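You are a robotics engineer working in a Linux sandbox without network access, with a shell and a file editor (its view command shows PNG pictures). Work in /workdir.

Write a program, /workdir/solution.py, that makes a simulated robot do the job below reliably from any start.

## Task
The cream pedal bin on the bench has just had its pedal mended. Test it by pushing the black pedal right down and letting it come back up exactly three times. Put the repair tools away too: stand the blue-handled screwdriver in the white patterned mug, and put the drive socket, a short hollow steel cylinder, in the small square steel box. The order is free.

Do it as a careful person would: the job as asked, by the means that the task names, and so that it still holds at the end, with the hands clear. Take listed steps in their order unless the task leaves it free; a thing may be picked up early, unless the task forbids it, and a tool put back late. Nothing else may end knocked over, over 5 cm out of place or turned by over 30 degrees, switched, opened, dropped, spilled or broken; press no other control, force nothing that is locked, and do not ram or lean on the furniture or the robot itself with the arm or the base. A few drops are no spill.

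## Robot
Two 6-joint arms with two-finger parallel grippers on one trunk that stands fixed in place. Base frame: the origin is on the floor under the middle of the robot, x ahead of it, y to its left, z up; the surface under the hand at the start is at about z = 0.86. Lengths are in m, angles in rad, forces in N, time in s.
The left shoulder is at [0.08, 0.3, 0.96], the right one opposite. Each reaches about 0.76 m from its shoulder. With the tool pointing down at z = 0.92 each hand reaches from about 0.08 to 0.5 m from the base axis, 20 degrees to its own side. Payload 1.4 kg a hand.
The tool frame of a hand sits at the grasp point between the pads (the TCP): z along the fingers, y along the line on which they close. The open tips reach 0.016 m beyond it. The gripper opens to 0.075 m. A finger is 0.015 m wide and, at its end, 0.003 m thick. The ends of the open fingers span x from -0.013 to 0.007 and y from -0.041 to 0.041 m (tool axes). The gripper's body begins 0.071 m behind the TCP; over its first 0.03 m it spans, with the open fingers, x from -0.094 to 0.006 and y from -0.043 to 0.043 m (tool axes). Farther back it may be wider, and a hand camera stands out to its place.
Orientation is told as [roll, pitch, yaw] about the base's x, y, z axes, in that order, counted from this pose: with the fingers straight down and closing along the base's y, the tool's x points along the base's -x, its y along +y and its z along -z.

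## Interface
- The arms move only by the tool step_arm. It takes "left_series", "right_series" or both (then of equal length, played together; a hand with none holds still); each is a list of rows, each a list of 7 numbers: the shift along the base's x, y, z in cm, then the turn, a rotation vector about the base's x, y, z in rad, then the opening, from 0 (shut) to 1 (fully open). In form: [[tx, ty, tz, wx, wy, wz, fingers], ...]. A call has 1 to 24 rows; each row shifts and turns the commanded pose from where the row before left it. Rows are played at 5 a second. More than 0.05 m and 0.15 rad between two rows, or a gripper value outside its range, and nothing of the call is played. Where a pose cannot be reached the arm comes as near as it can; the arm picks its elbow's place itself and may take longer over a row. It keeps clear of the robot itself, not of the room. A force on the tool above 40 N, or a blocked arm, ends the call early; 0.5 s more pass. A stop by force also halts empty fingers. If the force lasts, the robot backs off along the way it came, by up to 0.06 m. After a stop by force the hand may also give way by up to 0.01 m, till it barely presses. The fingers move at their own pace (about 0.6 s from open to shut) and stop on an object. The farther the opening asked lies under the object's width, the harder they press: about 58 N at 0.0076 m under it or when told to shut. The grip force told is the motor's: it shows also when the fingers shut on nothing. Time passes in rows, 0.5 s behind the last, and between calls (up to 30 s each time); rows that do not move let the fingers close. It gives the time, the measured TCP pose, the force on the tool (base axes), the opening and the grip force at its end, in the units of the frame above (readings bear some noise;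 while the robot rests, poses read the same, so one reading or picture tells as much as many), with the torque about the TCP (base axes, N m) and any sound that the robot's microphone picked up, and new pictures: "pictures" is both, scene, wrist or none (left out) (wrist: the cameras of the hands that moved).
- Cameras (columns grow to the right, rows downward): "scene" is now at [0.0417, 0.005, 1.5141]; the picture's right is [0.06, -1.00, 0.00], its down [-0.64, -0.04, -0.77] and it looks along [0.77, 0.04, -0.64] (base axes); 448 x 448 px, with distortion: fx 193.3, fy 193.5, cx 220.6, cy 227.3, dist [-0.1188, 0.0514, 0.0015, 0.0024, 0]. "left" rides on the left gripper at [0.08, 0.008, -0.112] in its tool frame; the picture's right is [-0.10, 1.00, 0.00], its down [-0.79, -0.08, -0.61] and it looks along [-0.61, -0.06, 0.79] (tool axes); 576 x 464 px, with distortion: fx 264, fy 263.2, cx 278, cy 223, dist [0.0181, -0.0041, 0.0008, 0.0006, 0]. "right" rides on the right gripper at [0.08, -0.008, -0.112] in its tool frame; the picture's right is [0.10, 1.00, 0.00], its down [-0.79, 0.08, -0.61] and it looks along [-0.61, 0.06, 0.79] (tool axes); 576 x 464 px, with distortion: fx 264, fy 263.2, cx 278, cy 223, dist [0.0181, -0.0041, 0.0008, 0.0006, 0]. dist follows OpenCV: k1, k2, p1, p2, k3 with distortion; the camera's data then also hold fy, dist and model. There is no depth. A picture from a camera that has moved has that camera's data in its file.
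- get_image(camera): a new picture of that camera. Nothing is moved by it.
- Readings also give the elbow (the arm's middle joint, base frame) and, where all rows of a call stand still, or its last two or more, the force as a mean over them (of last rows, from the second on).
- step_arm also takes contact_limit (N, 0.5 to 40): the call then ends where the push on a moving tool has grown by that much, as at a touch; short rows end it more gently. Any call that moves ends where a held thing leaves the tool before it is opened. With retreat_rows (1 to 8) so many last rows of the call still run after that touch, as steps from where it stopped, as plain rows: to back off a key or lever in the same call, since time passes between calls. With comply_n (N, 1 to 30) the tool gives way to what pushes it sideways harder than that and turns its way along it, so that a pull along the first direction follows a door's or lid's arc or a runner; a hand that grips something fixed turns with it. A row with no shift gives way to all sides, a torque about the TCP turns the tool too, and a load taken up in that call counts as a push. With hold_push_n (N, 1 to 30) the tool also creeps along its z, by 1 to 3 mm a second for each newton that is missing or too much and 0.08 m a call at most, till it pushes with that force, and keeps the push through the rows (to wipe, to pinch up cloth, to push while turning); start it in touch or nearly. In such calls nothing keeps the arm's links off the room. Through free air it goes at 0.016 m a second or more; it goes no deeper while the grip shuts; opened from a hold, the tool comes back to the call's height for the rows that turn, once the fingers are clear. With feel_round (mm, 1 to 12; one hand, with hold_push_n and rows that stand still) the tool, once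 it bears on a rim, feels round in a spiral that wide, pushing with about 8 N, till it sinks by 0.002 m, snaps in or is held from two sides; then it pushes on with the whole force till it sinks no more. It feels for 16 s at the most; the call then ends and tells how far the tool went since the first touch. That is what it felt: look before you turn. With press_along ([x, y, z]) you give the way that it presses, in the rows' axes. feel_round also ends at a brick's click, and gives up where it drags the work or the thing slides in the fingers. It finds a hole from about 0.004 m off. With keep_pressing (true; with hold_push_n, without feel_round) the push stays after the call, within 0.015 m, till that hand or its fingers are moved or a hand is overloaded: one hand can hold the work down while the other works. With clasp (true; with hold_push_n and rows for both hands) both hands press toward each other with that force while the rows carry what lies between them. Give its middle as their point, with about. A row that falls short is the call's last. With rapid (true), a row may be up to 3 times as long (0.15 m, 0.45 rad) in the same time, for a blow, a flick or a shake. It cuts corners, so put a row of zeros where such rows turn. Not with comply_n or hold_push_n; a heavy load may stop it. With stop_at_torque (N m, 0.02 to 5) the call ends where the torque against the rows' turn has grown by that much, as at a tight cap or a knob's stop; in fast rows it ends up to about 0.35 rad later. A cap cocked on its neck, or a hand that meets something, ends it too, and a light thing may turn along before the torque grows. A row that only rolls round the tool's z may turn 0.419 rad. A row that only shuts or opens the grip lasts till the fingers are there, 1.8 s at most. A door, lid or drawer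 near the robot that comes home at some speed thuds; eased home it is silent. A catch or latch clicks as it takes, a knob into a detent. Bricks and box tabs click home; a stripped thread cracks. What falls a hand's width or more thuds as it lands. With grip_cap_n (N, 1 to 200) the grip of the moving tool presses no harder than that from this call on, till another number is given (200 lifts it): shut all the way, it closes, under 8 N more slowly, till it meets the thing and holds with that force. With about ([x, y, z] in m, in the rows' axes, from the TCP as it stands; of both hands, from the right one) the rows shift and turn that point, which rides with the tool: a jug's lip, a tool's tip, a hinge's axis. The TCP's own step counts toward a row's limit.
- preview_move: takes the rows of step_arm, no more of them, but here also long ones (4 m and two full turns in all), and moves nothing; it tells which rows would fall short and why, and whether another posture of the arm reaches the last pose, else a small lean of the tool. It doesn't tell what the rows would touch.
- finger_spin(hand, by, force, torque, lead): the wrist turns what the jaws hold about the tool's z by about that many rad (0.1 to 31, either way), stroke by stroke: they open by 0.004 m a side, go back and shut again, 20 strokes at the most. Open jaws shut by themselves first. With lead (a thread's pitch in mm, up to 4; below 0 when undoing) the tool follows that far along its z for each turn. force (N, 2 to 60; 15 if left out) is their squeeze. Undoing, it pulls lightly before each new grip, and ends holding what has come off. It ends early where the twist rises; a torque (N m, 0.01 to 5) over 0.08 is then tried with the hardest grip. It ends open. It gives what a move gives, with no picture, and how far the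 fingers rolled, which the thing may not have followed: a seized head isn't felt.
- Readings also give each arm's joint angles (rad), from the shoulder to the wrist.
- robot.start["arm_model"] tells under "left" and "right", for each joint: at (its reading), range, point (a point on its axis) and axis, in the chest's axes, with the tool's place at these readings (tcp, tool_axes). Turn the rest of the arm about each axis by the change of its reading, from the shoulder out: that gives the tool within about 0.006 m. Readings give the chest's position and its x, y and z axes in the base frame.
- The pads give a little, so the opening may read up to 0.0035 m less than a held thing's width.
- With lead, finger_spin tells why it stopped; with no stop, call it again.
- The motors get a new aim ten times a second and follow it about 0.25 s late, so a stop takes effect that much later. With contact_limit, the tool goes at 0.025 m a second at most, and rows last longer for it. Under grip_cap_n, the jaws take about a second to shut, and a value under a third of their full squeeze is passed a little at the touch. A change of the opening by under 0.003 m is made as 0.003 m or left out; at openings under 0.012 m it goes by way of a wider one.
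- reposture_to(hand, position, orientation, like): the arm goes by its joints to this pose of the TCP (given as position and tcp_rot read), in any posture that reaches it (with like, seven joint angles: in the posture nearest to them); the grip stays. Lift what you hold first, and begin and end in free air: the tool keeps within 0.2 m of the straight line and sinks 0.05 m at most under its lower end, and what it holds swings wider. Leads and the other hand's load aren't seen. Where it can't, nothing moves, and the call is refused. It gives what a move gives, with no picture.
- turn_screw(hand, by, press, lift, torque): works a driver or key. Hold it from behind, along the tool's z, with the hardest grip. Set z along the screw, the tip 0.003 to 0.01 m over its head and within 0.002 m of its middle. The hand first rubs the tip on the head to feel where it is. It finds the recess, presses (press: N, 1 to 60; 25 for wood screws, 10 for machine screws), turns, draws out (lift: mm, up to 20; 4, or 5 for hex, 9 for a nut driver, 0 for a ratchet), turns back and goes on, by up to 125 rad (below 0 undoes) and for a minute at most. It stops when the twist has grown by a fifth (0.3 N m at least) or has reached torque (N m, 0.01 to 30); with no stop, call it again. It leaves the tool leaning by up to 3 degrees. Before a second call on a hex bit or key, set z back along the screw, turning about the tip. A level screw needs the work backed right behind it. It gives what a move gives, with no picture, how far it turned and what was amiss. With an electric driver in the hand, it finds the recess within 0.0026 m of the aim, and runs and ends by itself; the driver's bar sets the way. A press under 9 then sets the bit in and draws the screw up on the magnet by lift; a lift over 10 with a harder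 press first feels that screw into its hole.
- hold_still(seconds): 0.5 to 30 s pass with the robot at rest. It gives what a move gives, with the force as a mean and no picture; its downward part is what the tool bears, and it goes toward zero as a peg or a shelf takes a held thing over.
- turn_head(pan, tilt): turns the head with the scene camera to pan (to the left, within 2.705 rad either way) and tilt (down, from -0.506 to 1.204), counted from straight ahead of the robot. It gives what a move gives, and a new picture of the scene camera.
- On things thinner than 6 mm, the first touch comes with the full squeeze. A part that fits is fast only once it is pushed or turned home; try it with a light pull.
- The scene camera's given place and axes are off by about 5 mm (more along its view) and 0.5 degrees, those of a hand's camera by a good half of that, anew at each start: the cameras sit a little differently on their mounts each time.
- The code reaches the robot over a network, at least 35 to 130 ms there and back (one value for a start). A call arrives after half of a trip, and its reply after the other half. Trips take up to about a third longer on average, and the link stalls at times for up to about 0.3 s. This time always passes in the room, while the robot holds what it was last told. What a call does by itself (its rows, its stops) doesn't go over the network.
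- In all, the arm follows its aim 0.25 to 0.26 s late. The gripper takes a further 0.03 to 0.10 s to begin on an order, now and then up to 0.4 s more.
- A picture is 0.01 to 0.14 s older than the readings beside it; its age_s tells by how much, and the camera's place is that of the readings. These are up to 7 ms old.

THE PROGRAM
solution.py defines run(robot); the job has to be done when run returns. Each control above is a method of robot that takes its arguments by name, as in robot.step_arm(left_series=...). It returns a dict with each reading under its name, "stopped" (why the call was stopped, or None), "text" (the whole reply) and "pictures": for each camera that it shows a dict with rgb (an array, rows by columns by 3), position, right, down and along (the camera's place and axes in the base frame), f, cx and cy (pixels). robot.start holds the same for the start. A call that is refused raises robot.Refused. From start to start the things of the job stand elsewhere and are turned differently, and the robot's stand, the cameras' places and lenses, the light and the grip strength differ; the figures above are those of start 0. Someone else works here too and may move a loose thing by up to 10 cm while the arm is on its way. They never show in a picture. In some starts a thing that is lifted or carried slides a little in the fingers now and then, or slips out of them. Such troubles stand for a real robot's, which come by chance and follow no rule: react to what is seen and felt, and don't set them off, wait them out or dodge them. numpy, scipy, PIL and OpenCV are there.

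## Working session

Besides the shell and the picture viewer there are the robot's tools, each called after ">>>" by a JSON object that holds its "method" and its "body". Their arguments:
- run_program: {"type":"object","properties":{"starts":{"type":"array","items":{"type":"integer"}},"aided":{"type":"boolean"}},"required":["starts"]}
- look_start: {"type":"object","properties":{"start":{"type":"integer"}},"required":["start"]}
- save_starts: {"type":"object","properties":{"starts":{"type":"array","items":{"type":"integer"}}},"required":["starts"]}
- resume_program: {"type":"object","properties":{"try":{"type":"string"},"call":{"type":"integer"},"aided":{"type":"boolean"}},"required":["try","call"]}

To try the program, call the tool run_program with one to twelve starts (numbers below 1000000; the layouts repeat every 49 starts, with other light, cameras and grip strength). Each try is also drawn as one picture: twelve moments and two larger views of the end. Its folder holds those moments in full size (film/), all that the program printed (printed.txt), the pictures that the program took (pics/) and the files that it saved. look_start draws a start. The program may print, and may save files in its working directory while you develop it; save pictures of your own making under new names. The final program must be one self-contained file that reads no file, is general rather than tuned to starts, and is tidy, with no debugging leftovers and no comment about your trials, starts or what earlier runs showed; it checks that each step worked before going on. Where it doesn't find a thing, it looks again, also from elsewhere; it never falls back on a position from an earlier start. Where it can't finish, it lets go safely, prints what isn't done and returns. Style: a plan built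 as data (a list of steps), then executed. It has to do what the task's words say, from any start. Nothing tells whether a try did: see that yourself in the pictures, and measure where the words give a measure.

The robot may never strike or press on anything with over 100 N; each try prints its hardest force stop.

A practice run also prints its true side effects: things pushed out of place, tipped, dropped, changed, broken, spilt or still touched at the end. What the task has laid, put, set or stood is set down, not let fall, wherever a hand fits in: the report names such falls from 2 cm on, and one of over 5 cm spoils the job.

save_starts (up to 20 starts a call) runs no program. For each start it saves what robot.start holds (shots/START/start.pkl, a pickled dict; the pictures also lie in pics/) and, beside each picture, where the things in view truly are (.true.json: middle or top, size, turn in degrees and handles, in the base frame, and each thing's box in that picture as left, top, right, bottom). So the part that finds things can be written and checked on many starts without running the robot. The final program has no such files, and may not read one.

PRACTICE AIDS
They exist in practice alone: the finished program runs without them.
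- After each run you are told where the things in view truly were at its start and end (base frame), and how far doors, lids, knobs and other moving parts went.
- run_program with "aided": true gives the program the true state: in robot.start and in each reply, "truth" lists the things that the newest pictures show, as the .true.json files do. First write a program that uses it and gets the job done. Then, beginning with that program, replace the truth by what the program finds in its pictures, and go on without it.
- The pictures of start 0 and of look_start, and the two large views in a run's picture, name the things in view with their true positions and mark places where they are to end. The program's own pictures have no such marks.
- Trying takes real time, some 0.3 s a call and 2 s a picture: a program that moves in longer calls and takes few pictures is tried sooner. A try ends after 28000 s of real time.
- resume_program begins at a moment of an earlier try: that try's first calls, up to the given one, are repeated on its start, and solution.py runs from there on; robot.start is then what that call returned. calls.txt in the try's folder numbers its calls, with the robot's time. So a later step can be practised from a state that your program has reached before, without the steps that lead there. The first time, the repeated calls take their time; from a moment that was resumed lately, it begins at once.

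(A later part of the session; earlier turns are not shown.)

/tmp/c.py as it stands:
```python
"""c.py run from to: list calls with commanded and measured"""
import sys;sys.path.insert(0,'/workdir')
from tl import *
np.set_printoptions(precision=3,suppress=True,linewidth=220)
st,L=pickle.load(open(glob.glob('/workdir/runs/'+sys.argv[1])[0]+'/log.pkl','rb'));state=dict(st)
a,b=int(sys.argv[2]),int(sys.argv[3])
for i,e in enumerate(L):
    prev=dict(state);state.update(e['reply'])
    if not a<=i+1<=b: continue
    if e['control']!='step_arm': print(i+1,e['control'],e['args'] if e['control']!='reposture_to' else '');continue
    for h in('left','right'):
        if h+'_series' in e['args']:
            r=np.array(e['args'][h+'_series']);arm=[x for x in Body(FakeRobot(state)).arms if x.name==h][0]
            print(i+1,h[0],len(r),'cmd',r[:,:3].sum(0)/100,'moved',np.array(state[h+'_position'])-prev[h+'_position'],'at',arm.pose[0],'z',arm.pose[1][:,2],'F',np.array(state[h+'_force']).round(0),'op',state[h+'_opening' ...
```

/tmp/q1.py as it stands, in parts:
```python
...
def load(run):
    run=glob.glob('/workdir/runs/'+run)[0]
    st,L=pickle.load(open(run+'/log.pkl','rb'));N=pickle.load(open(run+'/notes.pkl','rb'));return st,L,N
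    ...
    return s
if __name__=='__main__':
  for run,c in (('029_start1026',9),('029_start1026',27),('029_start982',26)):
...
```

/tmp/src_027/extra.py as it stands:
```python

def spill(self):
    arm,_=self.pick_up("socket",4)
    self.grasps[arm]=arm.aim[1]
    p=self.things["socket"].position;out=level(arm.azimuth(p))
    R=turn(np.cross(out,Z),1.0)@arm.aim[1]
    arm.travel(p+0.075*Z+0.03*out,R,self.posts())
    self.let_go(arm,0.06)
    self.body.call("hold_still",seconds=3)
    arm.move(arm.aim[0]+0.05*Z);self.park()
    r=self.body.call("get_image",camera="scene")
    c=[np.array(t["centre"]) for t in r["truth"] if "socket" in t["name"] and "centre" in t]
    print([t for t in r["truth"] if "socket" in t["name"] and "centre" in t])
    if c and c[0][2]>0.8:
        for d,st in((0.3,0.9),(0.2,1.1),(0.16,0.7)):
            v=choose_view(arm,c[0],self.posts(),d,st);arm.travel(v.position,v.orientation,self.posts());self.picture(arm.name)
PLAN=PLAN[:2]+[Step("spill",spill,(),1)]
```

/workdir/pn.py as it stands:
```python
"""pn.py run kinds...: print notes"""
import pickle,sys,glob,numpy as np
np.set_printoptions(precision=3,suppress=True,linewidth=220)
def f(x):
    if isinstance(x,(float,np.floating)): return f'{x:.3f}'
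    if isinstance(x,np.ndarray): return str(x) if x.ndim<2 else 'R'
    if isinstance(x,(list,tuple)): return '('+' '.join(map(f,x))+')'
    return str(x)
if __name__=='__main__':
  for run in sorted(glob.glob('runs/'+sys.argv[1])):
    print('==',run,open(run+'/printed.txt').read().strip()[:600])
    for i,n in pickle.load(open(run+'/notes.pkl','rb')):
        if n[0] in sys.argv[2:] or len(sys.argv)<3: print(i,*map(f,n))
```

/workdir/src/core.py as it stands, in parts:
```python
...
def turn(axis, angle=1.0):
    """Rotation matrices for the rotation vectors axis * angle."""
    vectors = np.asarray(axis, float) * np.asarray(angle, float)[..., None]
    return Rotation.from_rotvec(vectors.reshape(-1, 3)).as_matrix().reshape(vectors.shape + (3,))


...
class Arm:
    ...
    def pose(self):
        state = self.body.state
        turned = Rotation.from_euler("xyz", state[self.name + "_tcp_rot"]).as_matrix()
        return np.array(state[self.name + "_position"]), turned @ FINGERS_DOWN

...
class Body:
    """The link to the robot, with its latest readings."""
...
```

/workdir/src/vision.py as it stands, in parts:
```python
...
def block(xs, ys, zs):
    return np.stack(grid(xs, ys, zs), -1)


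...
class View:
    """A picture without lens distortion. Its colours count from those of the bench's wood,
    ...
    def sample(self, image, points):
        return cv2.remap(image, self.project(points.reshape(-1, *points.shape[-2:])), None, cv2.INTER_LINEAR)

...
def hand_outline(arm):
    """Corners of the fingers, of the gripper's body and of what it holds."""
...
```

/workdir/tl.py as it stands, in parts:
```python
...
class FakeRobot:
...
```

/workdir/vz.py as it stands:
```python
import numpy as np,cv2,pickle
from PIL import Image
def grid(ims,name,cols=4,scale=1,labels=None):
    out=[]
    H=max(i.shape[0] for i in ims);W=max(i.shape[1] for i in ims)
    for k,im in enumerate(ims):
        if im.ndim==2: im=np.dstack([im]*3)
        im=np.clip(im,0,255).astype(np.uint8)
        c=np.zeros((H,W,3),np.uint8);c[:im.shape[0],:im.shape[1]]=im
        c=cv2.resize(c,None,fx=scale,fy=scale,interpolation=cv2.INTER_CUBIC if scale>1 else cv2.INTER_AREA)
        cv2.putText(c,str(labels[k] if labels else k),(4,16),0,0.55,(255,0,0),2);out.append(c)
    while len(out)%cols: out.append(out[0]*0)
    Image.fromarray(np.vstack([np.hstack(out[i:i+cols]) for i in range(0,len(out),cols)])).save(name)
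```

View /workdir/viz/a.png

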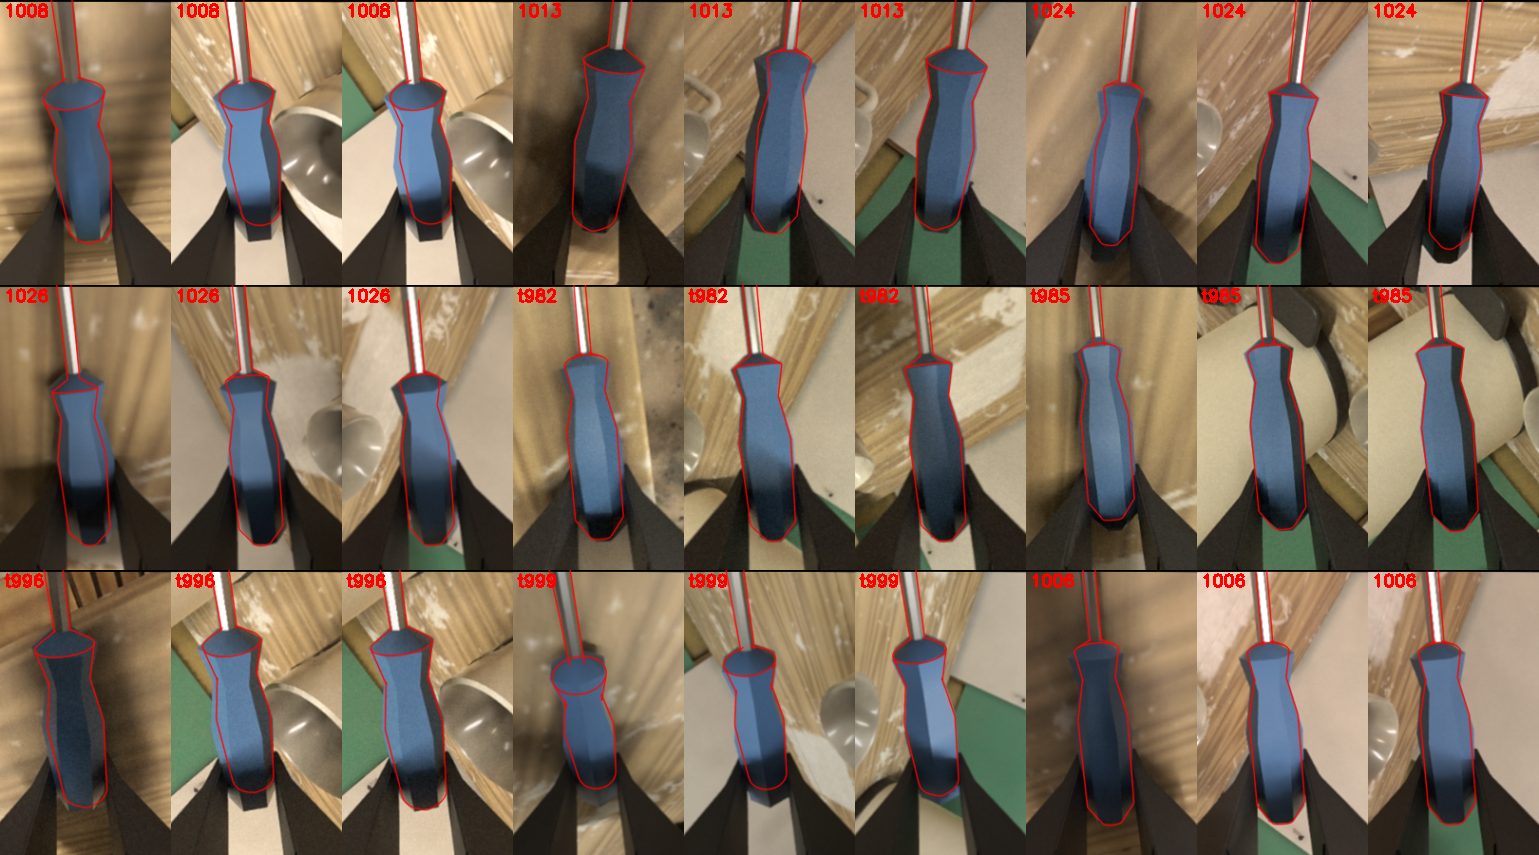

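```bash
cd /workdir && export OMP_NUM_THREADS=1 OPENBLAS_NUM_THREADS=1 && cat > /tmp/ih3.py <<'EOF'
import sys;sys.path.insert(0,'/tmp')
from q1 import *
from multiprocessing import Pool
from vz import grid as G
np.set_printoptions(precision=1,suppress=True,linewidth=250)
PLANE=block(np.arange(-0.03,0.09,0.001),np.arange(-0.022,0.0221,0.0007),0.0)
def sil(v,arm,hold,slide,pitch,wide):
    p,R=arm.pose;O=R@turn(-Y,np.arctan2(hold.axis[2],hold.axis[0])+pitch)
    pts=(PLANE*np.stack([1+0*wide,wide,wide],-1)[:,None]+(slide[:,None]*X+hold.position@R.T@O)[:,None])@O.swapaxes(1,2)+p
    return v.sample(v.colours['blue'],pts)
def one(item):
    tag,hold,pics=item;o=[];ims=[];ref=None;wood=None
    for h,p,st in pics:
        arm=[a for a in Body(FakeRobot(st)).arms if a.name==h][0]
        v=View(p,arm.pose[0],0.2,hand_outline(arm),wood);wood=v.wood
        z=np.zeros(1);cur=sil(v,arm,hold,z,z,z+1)[0];ims.append(np.dstack([(cur.reshape(120,-1)[::-1]+1)*127]*3).astype(np.uint8))
        if ref is None: ref=cur;continue
        S=block(np.arange(-0.01,0.0101,0.001),np.radians(np.arange(-16,16.1,2)),[0.88,0.92,0.96,1,1.04]);
        d=np.abs(sil(v,arm,hold,*S.T)-ref).mean(1);b=S[d.argmin()];o.append([1000*b[0],np.degrees(b[1]),100*b[2],100*d.min(),100*np.abs(cur-ref).mean()])
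    return tag,o,ims
if __name__=='__main__':
    cv2.setNumThreads(0);R=Pool(2).map(one,pickle.load(open('/tmp/ih.pkl','rb')))
    A=np.array([r[1] for r in R]);print(A.mean(0));print(A.std(0))
    print(A[:,:,0].T);print(A[:,:,1].T)
    G([im for r in R[:42] for im in r[2]],'/workdir/viz/a.png',21,1.15,[r[0][-4:] if k==0 else '' for r in R[:42] for k,im in enumerate(r[2])])
EOF
python /tmp/ih3.py
```

```text
[[ 0.6  0.  99.9 10.3 11.4]
 [ 0.7 -0.8 99.3 11.4 12.7]]
[[2.4 5.8 3.  3.1 3.5]
 [2.2 7.5 3.1 3.7 4.5]]
[[ 5. -0.  1. -1. -0. -1. 10. -2. -0. -0. -1. -0.  1. -0. -1. -1.  1. -0. -0. 10.  1. -0. -0. -0. -0. -0. -0. -0. -1. -0. -0. -0. -0. -1. -0. -1. -0. -0. -0.  1.  1.  1.  3.]
 [ 7. -0.  2. -1. -0. -1. 10. -1. -0.  1.  2. -0. -0. -0. -0. -1.  4. -0. -1.  6.  1.  1.  1. -2. -0. -0. -0. -0. -0. -0. -0. -0. -0. -0. -0. -0. -0.  1. -0.  1. -1.  1.  2.]]
[[ -8.  10.  -6.   8.  10.   0. -14.   6.   0.  -2.   0.   0.   6.   0.   6.   8.   2.  -2.   2. -10.  -4.   0.  -4.  -2.   6.   6.  -2.   0.  -6.   2.  -2.   8.  -4.   0.   0. -14.   6.  -2.   0.  -4.   6.   2.  -8.]
 [-12.  12. -16.  14.   2.   0. -14.  16.   0.   0.  -6.   0.   4.  -2.   0.   4.   6.  -2.   2.  -6.  -6.  -4.  -8.   6.   0. -14.  -2.  -2. -10.   2.   0.   6.  -4.   2.   0. -16.   4.  16.   0.  -4.  -2.   2.  -4.]]
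```

View /workdir/viz/a.png

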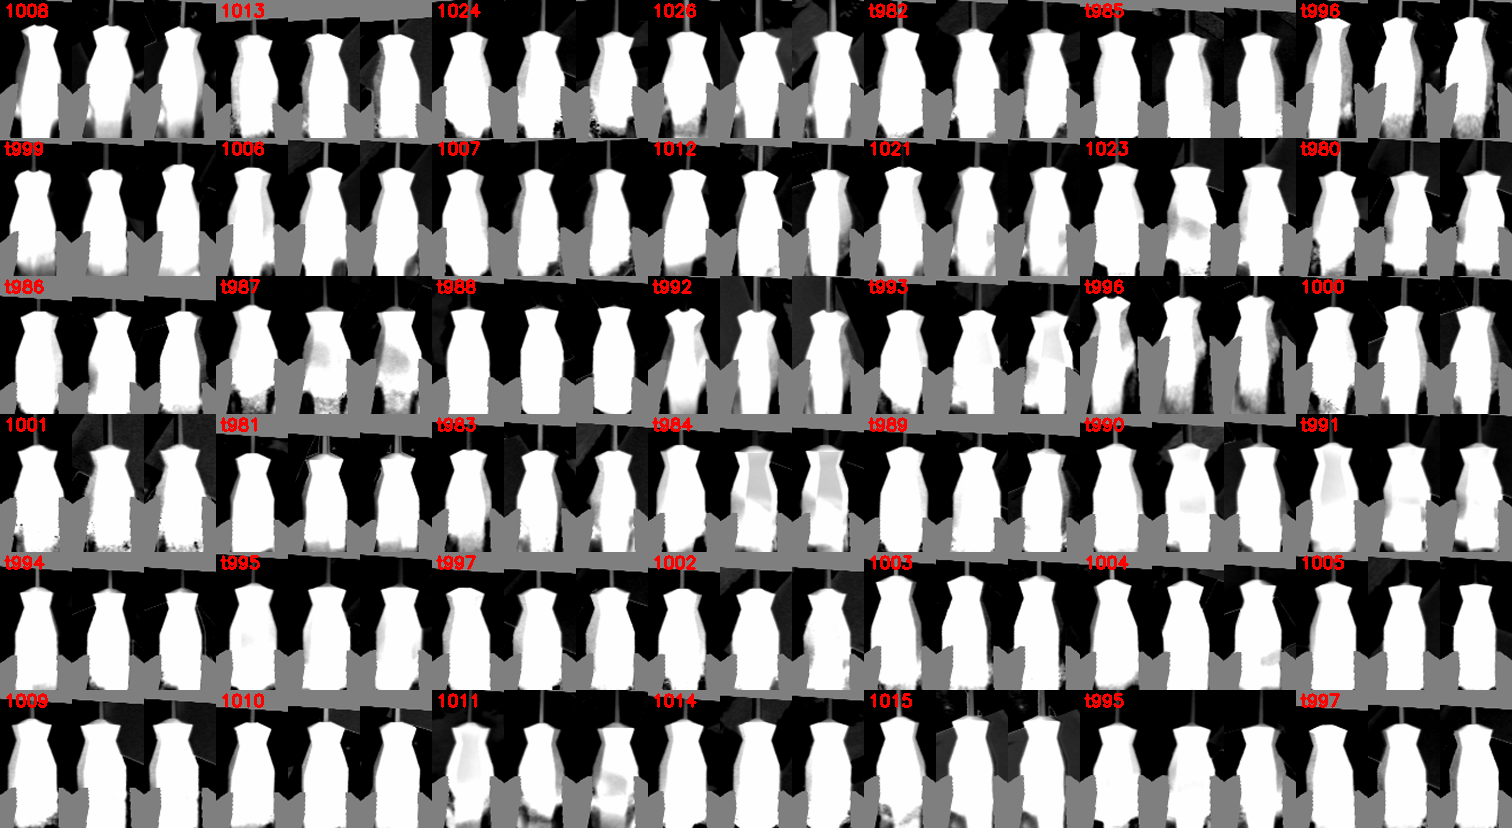

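```bash
cd /workdir && export OMP_NUM_THREADS=1 && python pn.py 029_start999 grasp spot choice lower bare | awk '$1>128' | cut -c1-150; python /tmp/c.py 029_start999 134 148 | cut -c1-160
```

```text
== runs/029_start999 All done.
129 lower 0.006 -0.001 0.008
130 lower 0.006 0.003 0.005
131 lower 0.006 0.006 0.005
132 grasp screwdriver [0.585 0.138 0.878] [0.586 0.137 0.884] [0.585 0.138 0.871] ([ 0.004 -0.005  0.009] [ 0.953  0.001 -0.303])
138 spot mug (0.376 [0.649 0.332 0.862] R 0)
141 spot mug (0.315 [0.647 0.328 0.86 ] R 0)
141 choice mug (2.629 left [0.653 0.329 1.   ] R)
145 lower 0.030 0.001 0.098
146 lower 0.030 0.009 0.076
147 lower 0.030 0.001 0.047
148 lower 0.030 0.001 0.018
149 lower 0.006 -0.000 0.011
150 lower 0.006 -0.001 0.004
151 lower 0.006 0.000 -0.002
152 lower 0.006 0.005 -0.003
153 lower 0.006 0.006 -0.003
155 bare 0.000
134 get_image {'camera': 'left'}
135 l 4 cmd [0.   0.   0.05] moved [-0.005  0.002  0.036] at [0.584 0.139 0.92 ] z [ 0.374 -0.144 -0.916] F [-12.   4.  -5.] op 0.0245  
136 get_image {'camera': 'scene'}
137 l 24 cmd [0.07  0.161 0.119] moved [0.065 0.158 0.117] at [0.65  0.297 1.037] z [ 0.83   0.017 -0.558] F [ 1. -1.  1.] op 0.0245  
138 get_image {'camera': 'left'}
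139 l 24 cmd [-0.007  0.048  0.028] moved [-0.006  0.046  0.029] at [0.643 0.343 1.065] z [ 0.924  0.052 -0.379] F [ 1. -1.  0.] op 0.0243  
140 l 2 cmd [-0.004  0.002 -0.028] moved [-0.005  0.001 -0.028] at [0.639 0.344 1.038] z [ 0.903  0.042 -0.428] F [-1. -1.  0.] op 0.0243  
141 get_image {'camera': 'left'}
142 l 14 cmd [ 0.036 -0.019  0.094] moved [ 0.045 -0.015  0.074] at [0.684 0.329 1.112] z [0.999 0.    0.053] F [ 6. -1. -0.] op 0.0243  
143 l 2 cmd [-0.007  0.001  0.007] moved [-0.007  0.002  0.014] at [0.676 0.33  1.125] z [0.997 0.    0.073] F [ 6.  1. -0.] op 0.0243  
144 get_image {'camera': 'scene'}
145 l 4 cmd [-0.006 -0.    -0.029] moved [-0.007 -0.001 -0.028] at [0.67  0.33  1.097] z [0.998 0.002 0.064] F [ 4. -0.  0.] op 0.0243  
146 l 4 cmd [-0.006 -0.    -0.029] moved [-0.008 -0.001 -0.02 ] at [0.661 0.329 1.077] z [0.997 0.002 0.08 ] F [ 1. -0.  1.] op 0.0243  
147 l 4 cmd [-0.006 -0.    -0.029] moved [-0.006 -0.    -0.029] at [0.655 0.329 1.049] z [0.997 0.002 0.082] F [3. 0. 1.] op 0.0243  
148 l 4 cmd [-0.006 -0.    -0.029] moved [-0.007 -0.001 -0.029] at [0.648 0.328 1.02 ] z [0.997 0.002 0.081] F [ 0. -1.  1.] op 0.0243  
```

```bash
cd /workdir; ls; wc -l src/*.py; cat build.py; cat src/core.py
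```

```text
__pycache__
bench0.pkl
build.py
cam.py
dev.py
dump.py
dump2.py
es.py
extra
gmask.pkl
gt.py
kin.py
map0.pkl
mkmap.py
mkmap2.py
pics
pn.py
rec.py
reg.py
runs
sheet.py
shots
sm.py
solution.py
src
start0
sub.py
tl.py
tr.py
viz
vz.py
  342 src/core.py
  439 src/job.py
  210 src/plan.py
  310 src/vision.py
 1301 total
"""python build.py [dev]: join src/ into solution.py"""
import sys,re
dev='dev' in sys.argv
out=''
for n in ['core','plan','vision','job']:
    s=open(f'/workdir/src/{n}.py').read()
    s=re.sub(r'^from \w+ import \*  # dev\n','',s)
    out+=s+'\n'
if not dev: out=''.join(l for l in out.splitlines(True) if not l.rstrip().endswith('# dev'))
out=out.rstrip()+'\n'
if dev:
    out+='''

import pickle
class Rec:
    def __init__(s,robot):
        s._r=robot;s.start=robot.start;s.Refused=robot.Refused;s.LOG=[]
    def __getattr__(s,n):
        f=getattr(s._r,n)
        def g(**k):
            r=f(**k);s.LOG.append(dict(control=n,args=k,reply=r,tag=None));return r
        return g
def plain(x):
    if isinstance(x,Arm): return x.name
    if isinstance(x,Shape): return next((k for v in [*SHAPES.values(),BOXED_SOCKET] for k,y in enumerate(v) if y is x),0)
    if isinstance(x,(tuple,list)): return [plain(v) for v in x]
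    return x
real_run=run
def run(robot):
    global REC
    REC=Rec(robot)
    try: real_run(REC)
    finally:
        pickle.dump((REC.start,REC.LOG),open('log.pkl','wb'));pickle.dump(plain(NOTES),open('notes.pkl','wb'))
'''
    import os
    if os.path.exists('/workdir/src/extra.py'): out+=open('/workdir/src/extra.py').read()
open('/workdir/solution.py','w').write(out)
compile(out,'solution.py','exec');print(len(out.splitlines()),'lines')
"""Put the socket and the screwdriver away, then test the bin's pedal three times.

The head camera finds the things roughly. The hand's camera then places each one
relative to the fingers, by fitting its known outline. Heights are found by touch.
PLAN, at the end of the file, lists the steps.
"""
from collections import namedtuple
from itertools import product

import cv2
import numpy as np
from scipy.spatial.transform import Rotation

NOTES = []  # dev
def note(*a): NOTES.append((len(REC.LOG), a))  # dev
# ---------------------------------------------------------------- geometry

TABLE = 0.86
X, Y, Z = np.eye(3)
FINGERS_DOWN = np.diag([-1.0, 1.0, -1.0])

# An obstacle, as an upright cylinder. Where something may stick out of it, only the
# share `trust` of a sideways gap counts.
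Post = namedtuple("Post", "x y radius top trust", defaults=[1.0])


class Trouble(Exception):
    """A step did not come out as expected."""


def norm(v):
    return np.linalg.norm(v, axis=-1)


def unit(v):
    return v / (norm(v)[..., None] + 1e-12)


def level(angle):
    """Horizontal unit vectors with these headings."""
    angle = np.asarray(angle, float)
    return np.stack([np.cos(angle), np.sin(angle), 0 * angle], -1)


def heading(v):
    return np.arctan2(v[..., 1], v[..., 0])


def turn(axis, angle=1.0):
    """Rotation matrices for the rotation vectors axis * angle."""
    vectors = np.asarray(axis, float) * np.asarray(angle, float)[..., None]
    return Rotation.from_rotvec(vectors.reshape(-1, 3)).as_matrix().reshape(vectors.shape + (3,))


def turn_between(first, second):
    """The rotation vector that takes one orientation to the other."""
    return Rotation.from_matrix(second @ first.T).as_rotvec()


def leaning(azimuth, tilt, roll=0.0):
    """Tool orientation with the fingers tilted from straight down toward an azimuth."""
    return turn(Z, azimuth) @ turn(-Y, tilt) @ FINGERS_DOWN @ turn(Z, roll)


def grid(*ranges):
    """All combinations of the given values, one array for each range."""
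    return [a.ravel() for a in np.meshgrid(*ranges, indexing="ij")]


def gap_to(posts, centres, radii):
    """Least distance from spheres to the posts."""
    gap = np.full(centres.shape[:-2], 1.0)
    for post in posts:
        side = (np.hypot(centres[..., 0] - post.x, centres[..., 1] - post.y) - post.radius - radii) * post.trust
        gap = np.minimum(gap, np.maximum(side, centres[..., 2] - post.top - radii).min(-1))
    return gap


# ---------------------------------------------------------------- the arms

SHOULDER_PLACE = np.array([0.06, 0.3, 0.96])
SHOULDER, UPPER_ARM, WRIST, HAND, HAND_OFFSET = 0.02, 0.264, 0.074, 0.1663, 0.044
FOREARM, FOREARM_BEND = np.hypot(0.245, 0.06), np.arctan2(0.06, 0.245)
JOINT_LOW = np.array([-2.583, -1.536, 0.035, -1.536, 0.035, -2.06])
JOINT_HIGH = np.array([3.019, 2.06, 3.054, 1.536, 3.107, 2.06])
LEAST_BEND = 0.3  # with a straighter elbow the arm no longer follows its command
STIFFNESS = np.array([80.0, 80.0, 80.0, 10.0, 10.0, 10.0])  # N m / rad
ARM_LAG, WRIST_LAG = 0.165, 0.075  # rad; a joint that lags by 0.2 counts as blocked
PUSH = 18.5  # N
FULL_OPENING, EMPTY = 0.075, 0.012
FINGERTIP = np.array([0.0, 0.0, 0.015])
HAND_CAMERA = np.array([0.08, 0.0, -0.112])

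# Spheres (x, y, z, radius) in the tool frame; a finger's y counts from its pad.
FINGER_SPHERES = np.array([[-0.002, 0.0, 0.009, 0.007], [-0.005, 0.002, -0.018, 0.009],
                           [-0.006, 0.008, -0.04, 0.012], [-0.03, 0.008, -0.045, 0.012],
                           [-0.005, 0.02, -0.06, 0.013], [-0.045, 0.02, -0.06, 0.013]])
BODY_SPHERES = np.array([[x, y, -0.09, 0.025] for x, y in product((-0.016, -0.044, -0.072), (-0.022, 0.022))]
                        + [[-0.044, 0, -0.125, 0.036], [-0.044, 0, -0.166, 0.04],
                           [0.035, 0, -0.12, 0.016], [*HAND_CAMERA, 0.02]])
NO_LOAD = np.zeros((0, 4))


class Arm:
    """Kinematics of one arm, and its moves. `aim` mirrors the commanded pose."""

    def __init__(self, body, name):
        self.body, self.name = body, name
        self.side = 1.0 if name == "left" else -1.0
        self.base = SHOULDER_PLACE * [1, self.side, 1]
        self.aim = self.pose
        self.grip = min(self.opening / FULL_OPENING, 1.0)
        self.load = NO_LOAD
        self.in_step = True

    @property
    def pose(self):
        state = self.body.state
        turned = Rotation.from_euler("xyz", state[self.name + "_tcp_rot"]).as_matrix()
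        return np.array(state[self.name + "_position"]), turned @ FINGERS_DOWN

    @property
    def opening(self):
        return self.body.state[self.name + "_opening"]

    @property
    def lowest_tip(self):
        position, orientation = self.pose
        return position[2] + min(orientation[2] @ corner for corner in product(
            (-0.008, 0.006), (-self.opening / 2, self.opening / 2), (0.016,)))

    def azimuth(self, point):
        return heading(point - self.base)

    def forward(self, q):
        """Tool position and orientation, and the places of elbow and wrist."""
        q = np.asarray(q, float)
        out = level(-self.side * q[..., 0])
        across = np.cross(Z, out)

        def along(angle):
            return np.sin(angle)[..., None] * out + np.cos(angle)[..., None] * Z

        pitch = q[..., 1] + q[..., 2] + q[..., 3]
        elbow = self.base + SHOULDER * out + UPPER_ARM * along(q[..., 1])
        wrist = elbow + FOREARM * along(q[..., 1] + q[..., 2] - FOREARM_BEND)
        yaw, roll = self.side * (q[..., 4:5] - np.pi / 2), -self.side * q[..., 5:6]
        z = np.cos(yaw) * along(pitch) + np.sin(yaw) * across
        y = np.cos(yaw) * across - np.sin(yaw) * along(pitch)
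        x = along(pitch + np.pi / 2)
        x, y = np.cos(roll) * x + np.sin(roll) * y, np.cos(roll) * y - np.sin(roll) * x
        position = wrist + WRIST * along(pitch) + HAND * z + HAND_OFFSET * x
        return position, np.stack([x, y, z], -1), elbow, wrist

    def inverse(self, position, orientation):
        """Joint angles, and how far they stay from their limits (below 0: out of reach)."""
        x, z = orientation[..., 0], orientation[..., 2]
        centre = position - HAND * z - HAND_OFFSET * x - self.base
        out = level(heading(centre))
        across = np.cross(Z, out)
        yaw = np.arcsin(np.clip((z * across).sum(-1), -1, 1))
        pitch = (np.arctan2((z * out).sum(-1), z[..., 2]) + np.pi / 2) % (2 * np.pi) - np.pi / 2
        sin, cos = np.sin(pitch), np.cos(pitch)
        far, high = (centre * out).sum(-1) - SHOULDER - WRIST * sin, centre[..., 2] - WRIST * cos
        fold = (far ** 2 + high ** 2 - UPPER_ARM ** 2 - FOREARM ** 2) / (2 * UPPER_ARM * FOREARM)
        bend = np.arccos(np.clip(fold, -1, 1))
        lift = np.arctan2(far, high) - np.arctan2(FOREARM * np.sin(bend), UPPER_ARM + FOREARM * np.cos(bend))
        ahead = sin[..., None] * out + cos[..., None] * Z
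        x0 = cos[..., None] * out - sin[..., None] * Z
        y0 = np.cos(yaw)[..., None] * across - np.sin(yaw)[..., None] * ahead
        roll = np.arctan2((x * y0).sum(-1), (x * x0).sum(-1))
        q = np.stack([-self.side * heading(centre), lift, bend + FOREARM_BEND, pitch - lift - bend - FOREARM_BEND,
                      np.pi / 2 + self.side * yaw, -self.side * roll], -1)
        room = np.minimum(q - JOINT_LOW, JOINT_HIGH - q).min(-1)
        return q, np.minimum(room, np.where(fold < 1, bend, 1 - fold) - LEAST_BEND)

    def torques(self, q, force):
        """Joint torques that make the fingertips push with this force."""
        nudged = np.asarray(q)[..., None, :] + 1e-4 * np.vstack([np.zeros(6), np.eye(6)])
        position, orientation, _, _ = self.forward(nudged)
        tips = position + orientation @ FINGERTIP
        return ((tips[..., 1:, :] - tips[..., :1, :]) @ force) / 1e-4

    def clearance(self, q, posts, opening=None, load=None, at_work=False):
        """Least gap to the bench and the posts. At work, fingers and load may touch the bench."""
        position, orientation, elbow, wrist = self.forward(q)
        finger = FINGER_SPHERES + [0, (self.grip * FULL_OPENING if opening is None else opening) / 2, 0, 0]
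        spheres = np.vstack([BODY_SPHERES, finger, finger * [1, -1, 1, 1], self.load if load is None else load])
        hand = position[..., None, :] + spheres[:, :3] @ np.swapaxes(orientation, -1, -2)
        centres = np.concatenate([np.stack([elbow, (elbow + wrist) / 2, wrist], -2), hand], -2)
        radii = np.r_[0.05, 0.04, 0.04, spheres[:, 3]]
        height = (centres[..., 2] - TABLE - radii)[..., :3 + len(BODY_SPHERES) if at_work else None]
        return np.minimum(gap_to(posts, centres, radii), height.min(-1))

    def rows(self, poses):
        """step_arm rows that lead from the commanded pose through the given ones."""
        poses = [self.aim] + list(poses)
        return [[*map(float, (b[0] - a[0]) * 100), *map(float, turn_between(a[1], b[1])), float(self.grip)]
                for a, b in zip(poses, poses[1:])]

    def play(self, poses):
        self.body.play({self: poses})

    def straight(self, position, orientation=None, step=0.03):
        """Poses along a straight line from the commanded pose."""
        start, turned = self.aim
        swing = np.zeros(3) if orientation is None else turn_between(turned, orientation)
        count = int(max(norm(position - start) / step, norm(swing) / 0.12)) + 1
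        return [(start + (position - start) * k, turn(swing, k) @ turned) for k in np.arange(1, count + 1) / count]

    def swing(self, corners, step=0.045):
        """Poses along straight joint moves from the commanded pose through the corners."""
        corners = [self.inverse(*self.aim)[0], *corners]
        fine = np.vstack([np.linspace(a, b, 80) for a, b in zip(corners, corners[1:])])
        position, orientation, _, _ = self.forward(fine)
        turned = Rotation.from_matrix(orientation[1:] @ np.swapaxes(orientation[:-1], 1, 2)).magnitude()
        effort = np.r_[0, np.cumsum(np.maximum(norm(np.diff(position, axis=0)) / step, turned / (3 * step)))]
        marks = np.linspace(0, effort[-1], int(effort[-1]) + 2)[1:]
        q = np.stack([np.interp(marks, effort, angles) for angles in fine.T], -1)
        return list(zip(*self.forward(q)[:2]))

    def route(self, goal, posts):
        """Corners of a short joint path that keeps clear, and low while something is held."""
        start = self.inverse(*self.aim)[0]
        random = np.random.default_rng(0)
        spread = random.random((400, 1, 1)) * [0.3, 0.6, 0.6, 0.6, 0.2, 0.3]
        vias = start + (goal - start) * np.array([[0.2], [0.8]]) + spread * random.normal(size=(400, 2, 6))
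        corners = np.concatenate([np.tile(start, (400, 1, 1)), vias.clip(JOINT_LOW + 0.05, JOINT_HIGH - 0.05),
                                  np.tile(goal, (400, 1, 1))], 1)
        corners[0, 1:3] = start + (goal - start) * np.array([[0.2], [0.8]])
        paths = np.concatenate([np.linspace(corners[:, k], corners[:, k + 1], n, axis=1)
                                for k, n in enumerate((6, 14, 6))], 1)
        gaps = self.clearance(paths, posts)
        position, orientation, _, _ = self.forward(paths)
        travelled = norm(np.diff(position, axis=1)).cumsum(1)
        ends = np.minimum(gaps[:, :1] + 0.3 * travelled, gaps[:, -1:] + 0.3 * (travelled[:, -1:] - travelled))
        squeeze = np.maximum(np.minimum(ends, 0.04) - gaps[:, 1:], 0).max(1)
        astray = (norm(self.inverse(position, orientation)[0] - paths) > 0.01).any(1) | (position[..., 0] < 0).any(1)
        cost = norm(np.diff(paths, axis=1)).sum(1) + 2 * travelled[:, -1] + 150 * squeeze + 100 * astray
        cost += 10 * position[..., 2].mean(1) * bool(len(self.load))
        best = cost.argmin()
        if gaps[best].min() < min(gaps[0, 0], gaps[0, -1], 0.015) - 0.008:
            raise Trouble(f"the {self.name} arm finds no clear way")
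        return corners[best, 1:]

    def travel(self, position, orientation, posts):
        """Go through free air to a pose, and come to rest there."""
        goal, room = self.inverse(position, orientation)
        if room < 0:
            raise Trouble(f"the {self.name} arm cannot reach there")
        self.get_in_step()
        poses = self.swing(self.route(goal, posts), 0.035 if len(self.load) else 0.045)
        self.play(poses + poses[-1:])

    def move(self, position, orientation=None, step=0.03):
        self.play(self.straight(position, orientation, step))

    def glide(self, position, orientation, step=0.02):
        """Go straight to a pose nearby. The joints are soft, so the command keeps its lead over the reading."""
        poses = self.straight(position + self.aim[0] - self.pose[0], orientation, step)
        self.play(poses + poses[-1:])

    def settle(self, position, across):
        """Shift the command until the reading lies on the line through a position along `across`."""
        for _ in range(2):
            error = np.cross(across, np.cross(position - self.pose[0], across))
            if norm(error) > 0.003:
                self.move(self.aim[0] + error * min(1.0, 0.015 / norm(error)))

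    def lower(self, goal, down, early, late):
        """Go down until the tool stops following, and ease off. It may meet something from `early` before
        the goal on, and goes no farther than `late` beyond it. Gives whether it has met something."""
        lost = 0.0
        while (left := (goal - self.pose[0]) @ down) > -late:
            stride = 0.006 if lost else np.clip(left - 0.6 * early, 0.006, 0.03)
            self.move(self.aim[0] + stride * down, step=max(stride / 3.9, 0.0035))
            missed = stride - left + (goal - self.pose[0]) @ down
            stuck, lost = lost > 0, lost + missed if missed > 0.4 * stride else 0.0
            note("lower", stride, missed, (goal - self.pose[0]) @ down)  # dev
            if stuck and lost > (0.009 if left < early else 0.03):  # stiff joints may take that long to start
                self.move(self.aim[0] - (lost - 0.003) * down)
                if left > early:
                    raise Trouble(f"the {self.name} hand is stopped {left:.3f} m too high")
                return True
        return False

    def bear_down(self, depth, effort):
        """From a touch, push something down by a depth and keep it there, in one call. The command leads the joints
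        by what they give. The push leans outward to spare the wrist, which may lag far only while the call lasts."""
        position, orientation = self.pose
        rows = np.arange(1, 25)
        depths = depth * np.interp(rows, [0, 5, 10, 16], [0, 0.1, 0.4, 1])
        way = self.inverse(position - depths[:, None] * Z, orientation)[0]
        gives = self.torques(way, 0.27 * level(-self.side * way[0, 0]) - Z) / STIFFNESS  # rad for each newton
        force = effort * min(PUSH, ARM_LAG / np.abs(gives[-1, :3]).max())
        held = min(0.4 * force, WRIST_LAG / np.abs(gives[-1, 3:]).max())
        forces = np.interp(rows, [0, 5, 16, 19, 24], [0, 0.65 * force, force, force, held])
        note("stroke", force, held, way[0], force * gives[-1])  # dev
        self.play(list(zip(*self.forward(way + forces[:, None] * gives)[:2])))

        self.grip = opening / FULL_OPENING
        self.play([self.aim] * 2)

    def get_in_step(self):
        """After a stop the commanded pose is known only roughly; in free air, set it anew."""
        if not self.in_step:
            position, orientation = self.pose
            angles = Rotation.from_matrix(orientation @ FINGERS_DOWN).as_euler("xyz")
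            self.body.call("reposture_to", hand=self.name, position=position.tolist(), orientation=angles.tolist())
            self.aim, self.in_step = (position, orientation), True


class Body:
    """The link to the robot, with its latest readings."""

    def __init__(self, robot):
        self.robot, self.state, self.sounds = robot, dict(robot.start), ""
        self.arms = [Arm(self, "left"), Arm(self, "right")]

    def call(self, control, **arguments):
        try:
            reply = getattr(self.robot, control)(**arguments)
        except self.robot.Refused as refusal:
            raise Trouble(f"{control} was refused: {refusal}") from None
        self.state.update(reply)
        self.sounds += str(reply.get("heard") or "")
        return reply

    def play(self, moves):
        """Lead each of the given arms through its list of poses, all at once."""
        for first in range(0, max(map(len, moves.values())), 24):
            count = min(24, max(map(len, moves.values())) - first)
            parts = {arm: (poses + poses[-1:] * (first + count))[first:first + count] for arm, poses in moves.items()}
            reply = self.call("step_arm", **{arm.name + "_series": arm.rows(poses) for arm, poses in parts.items()})
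            for arm, poses in parts.items():
                arm.aim = arm.pose if reply["stopped"] else poses[-1]
                arm.in_step &= not reply["stopped"]
            if reply["stopped"]:
                raise Trouble(reply["stopped"])
            if any(len(arm.load) and arm.opening < EMPTY for arm in self.arms):
                raise Trouble("the tool has slipped out of the fingers")
```

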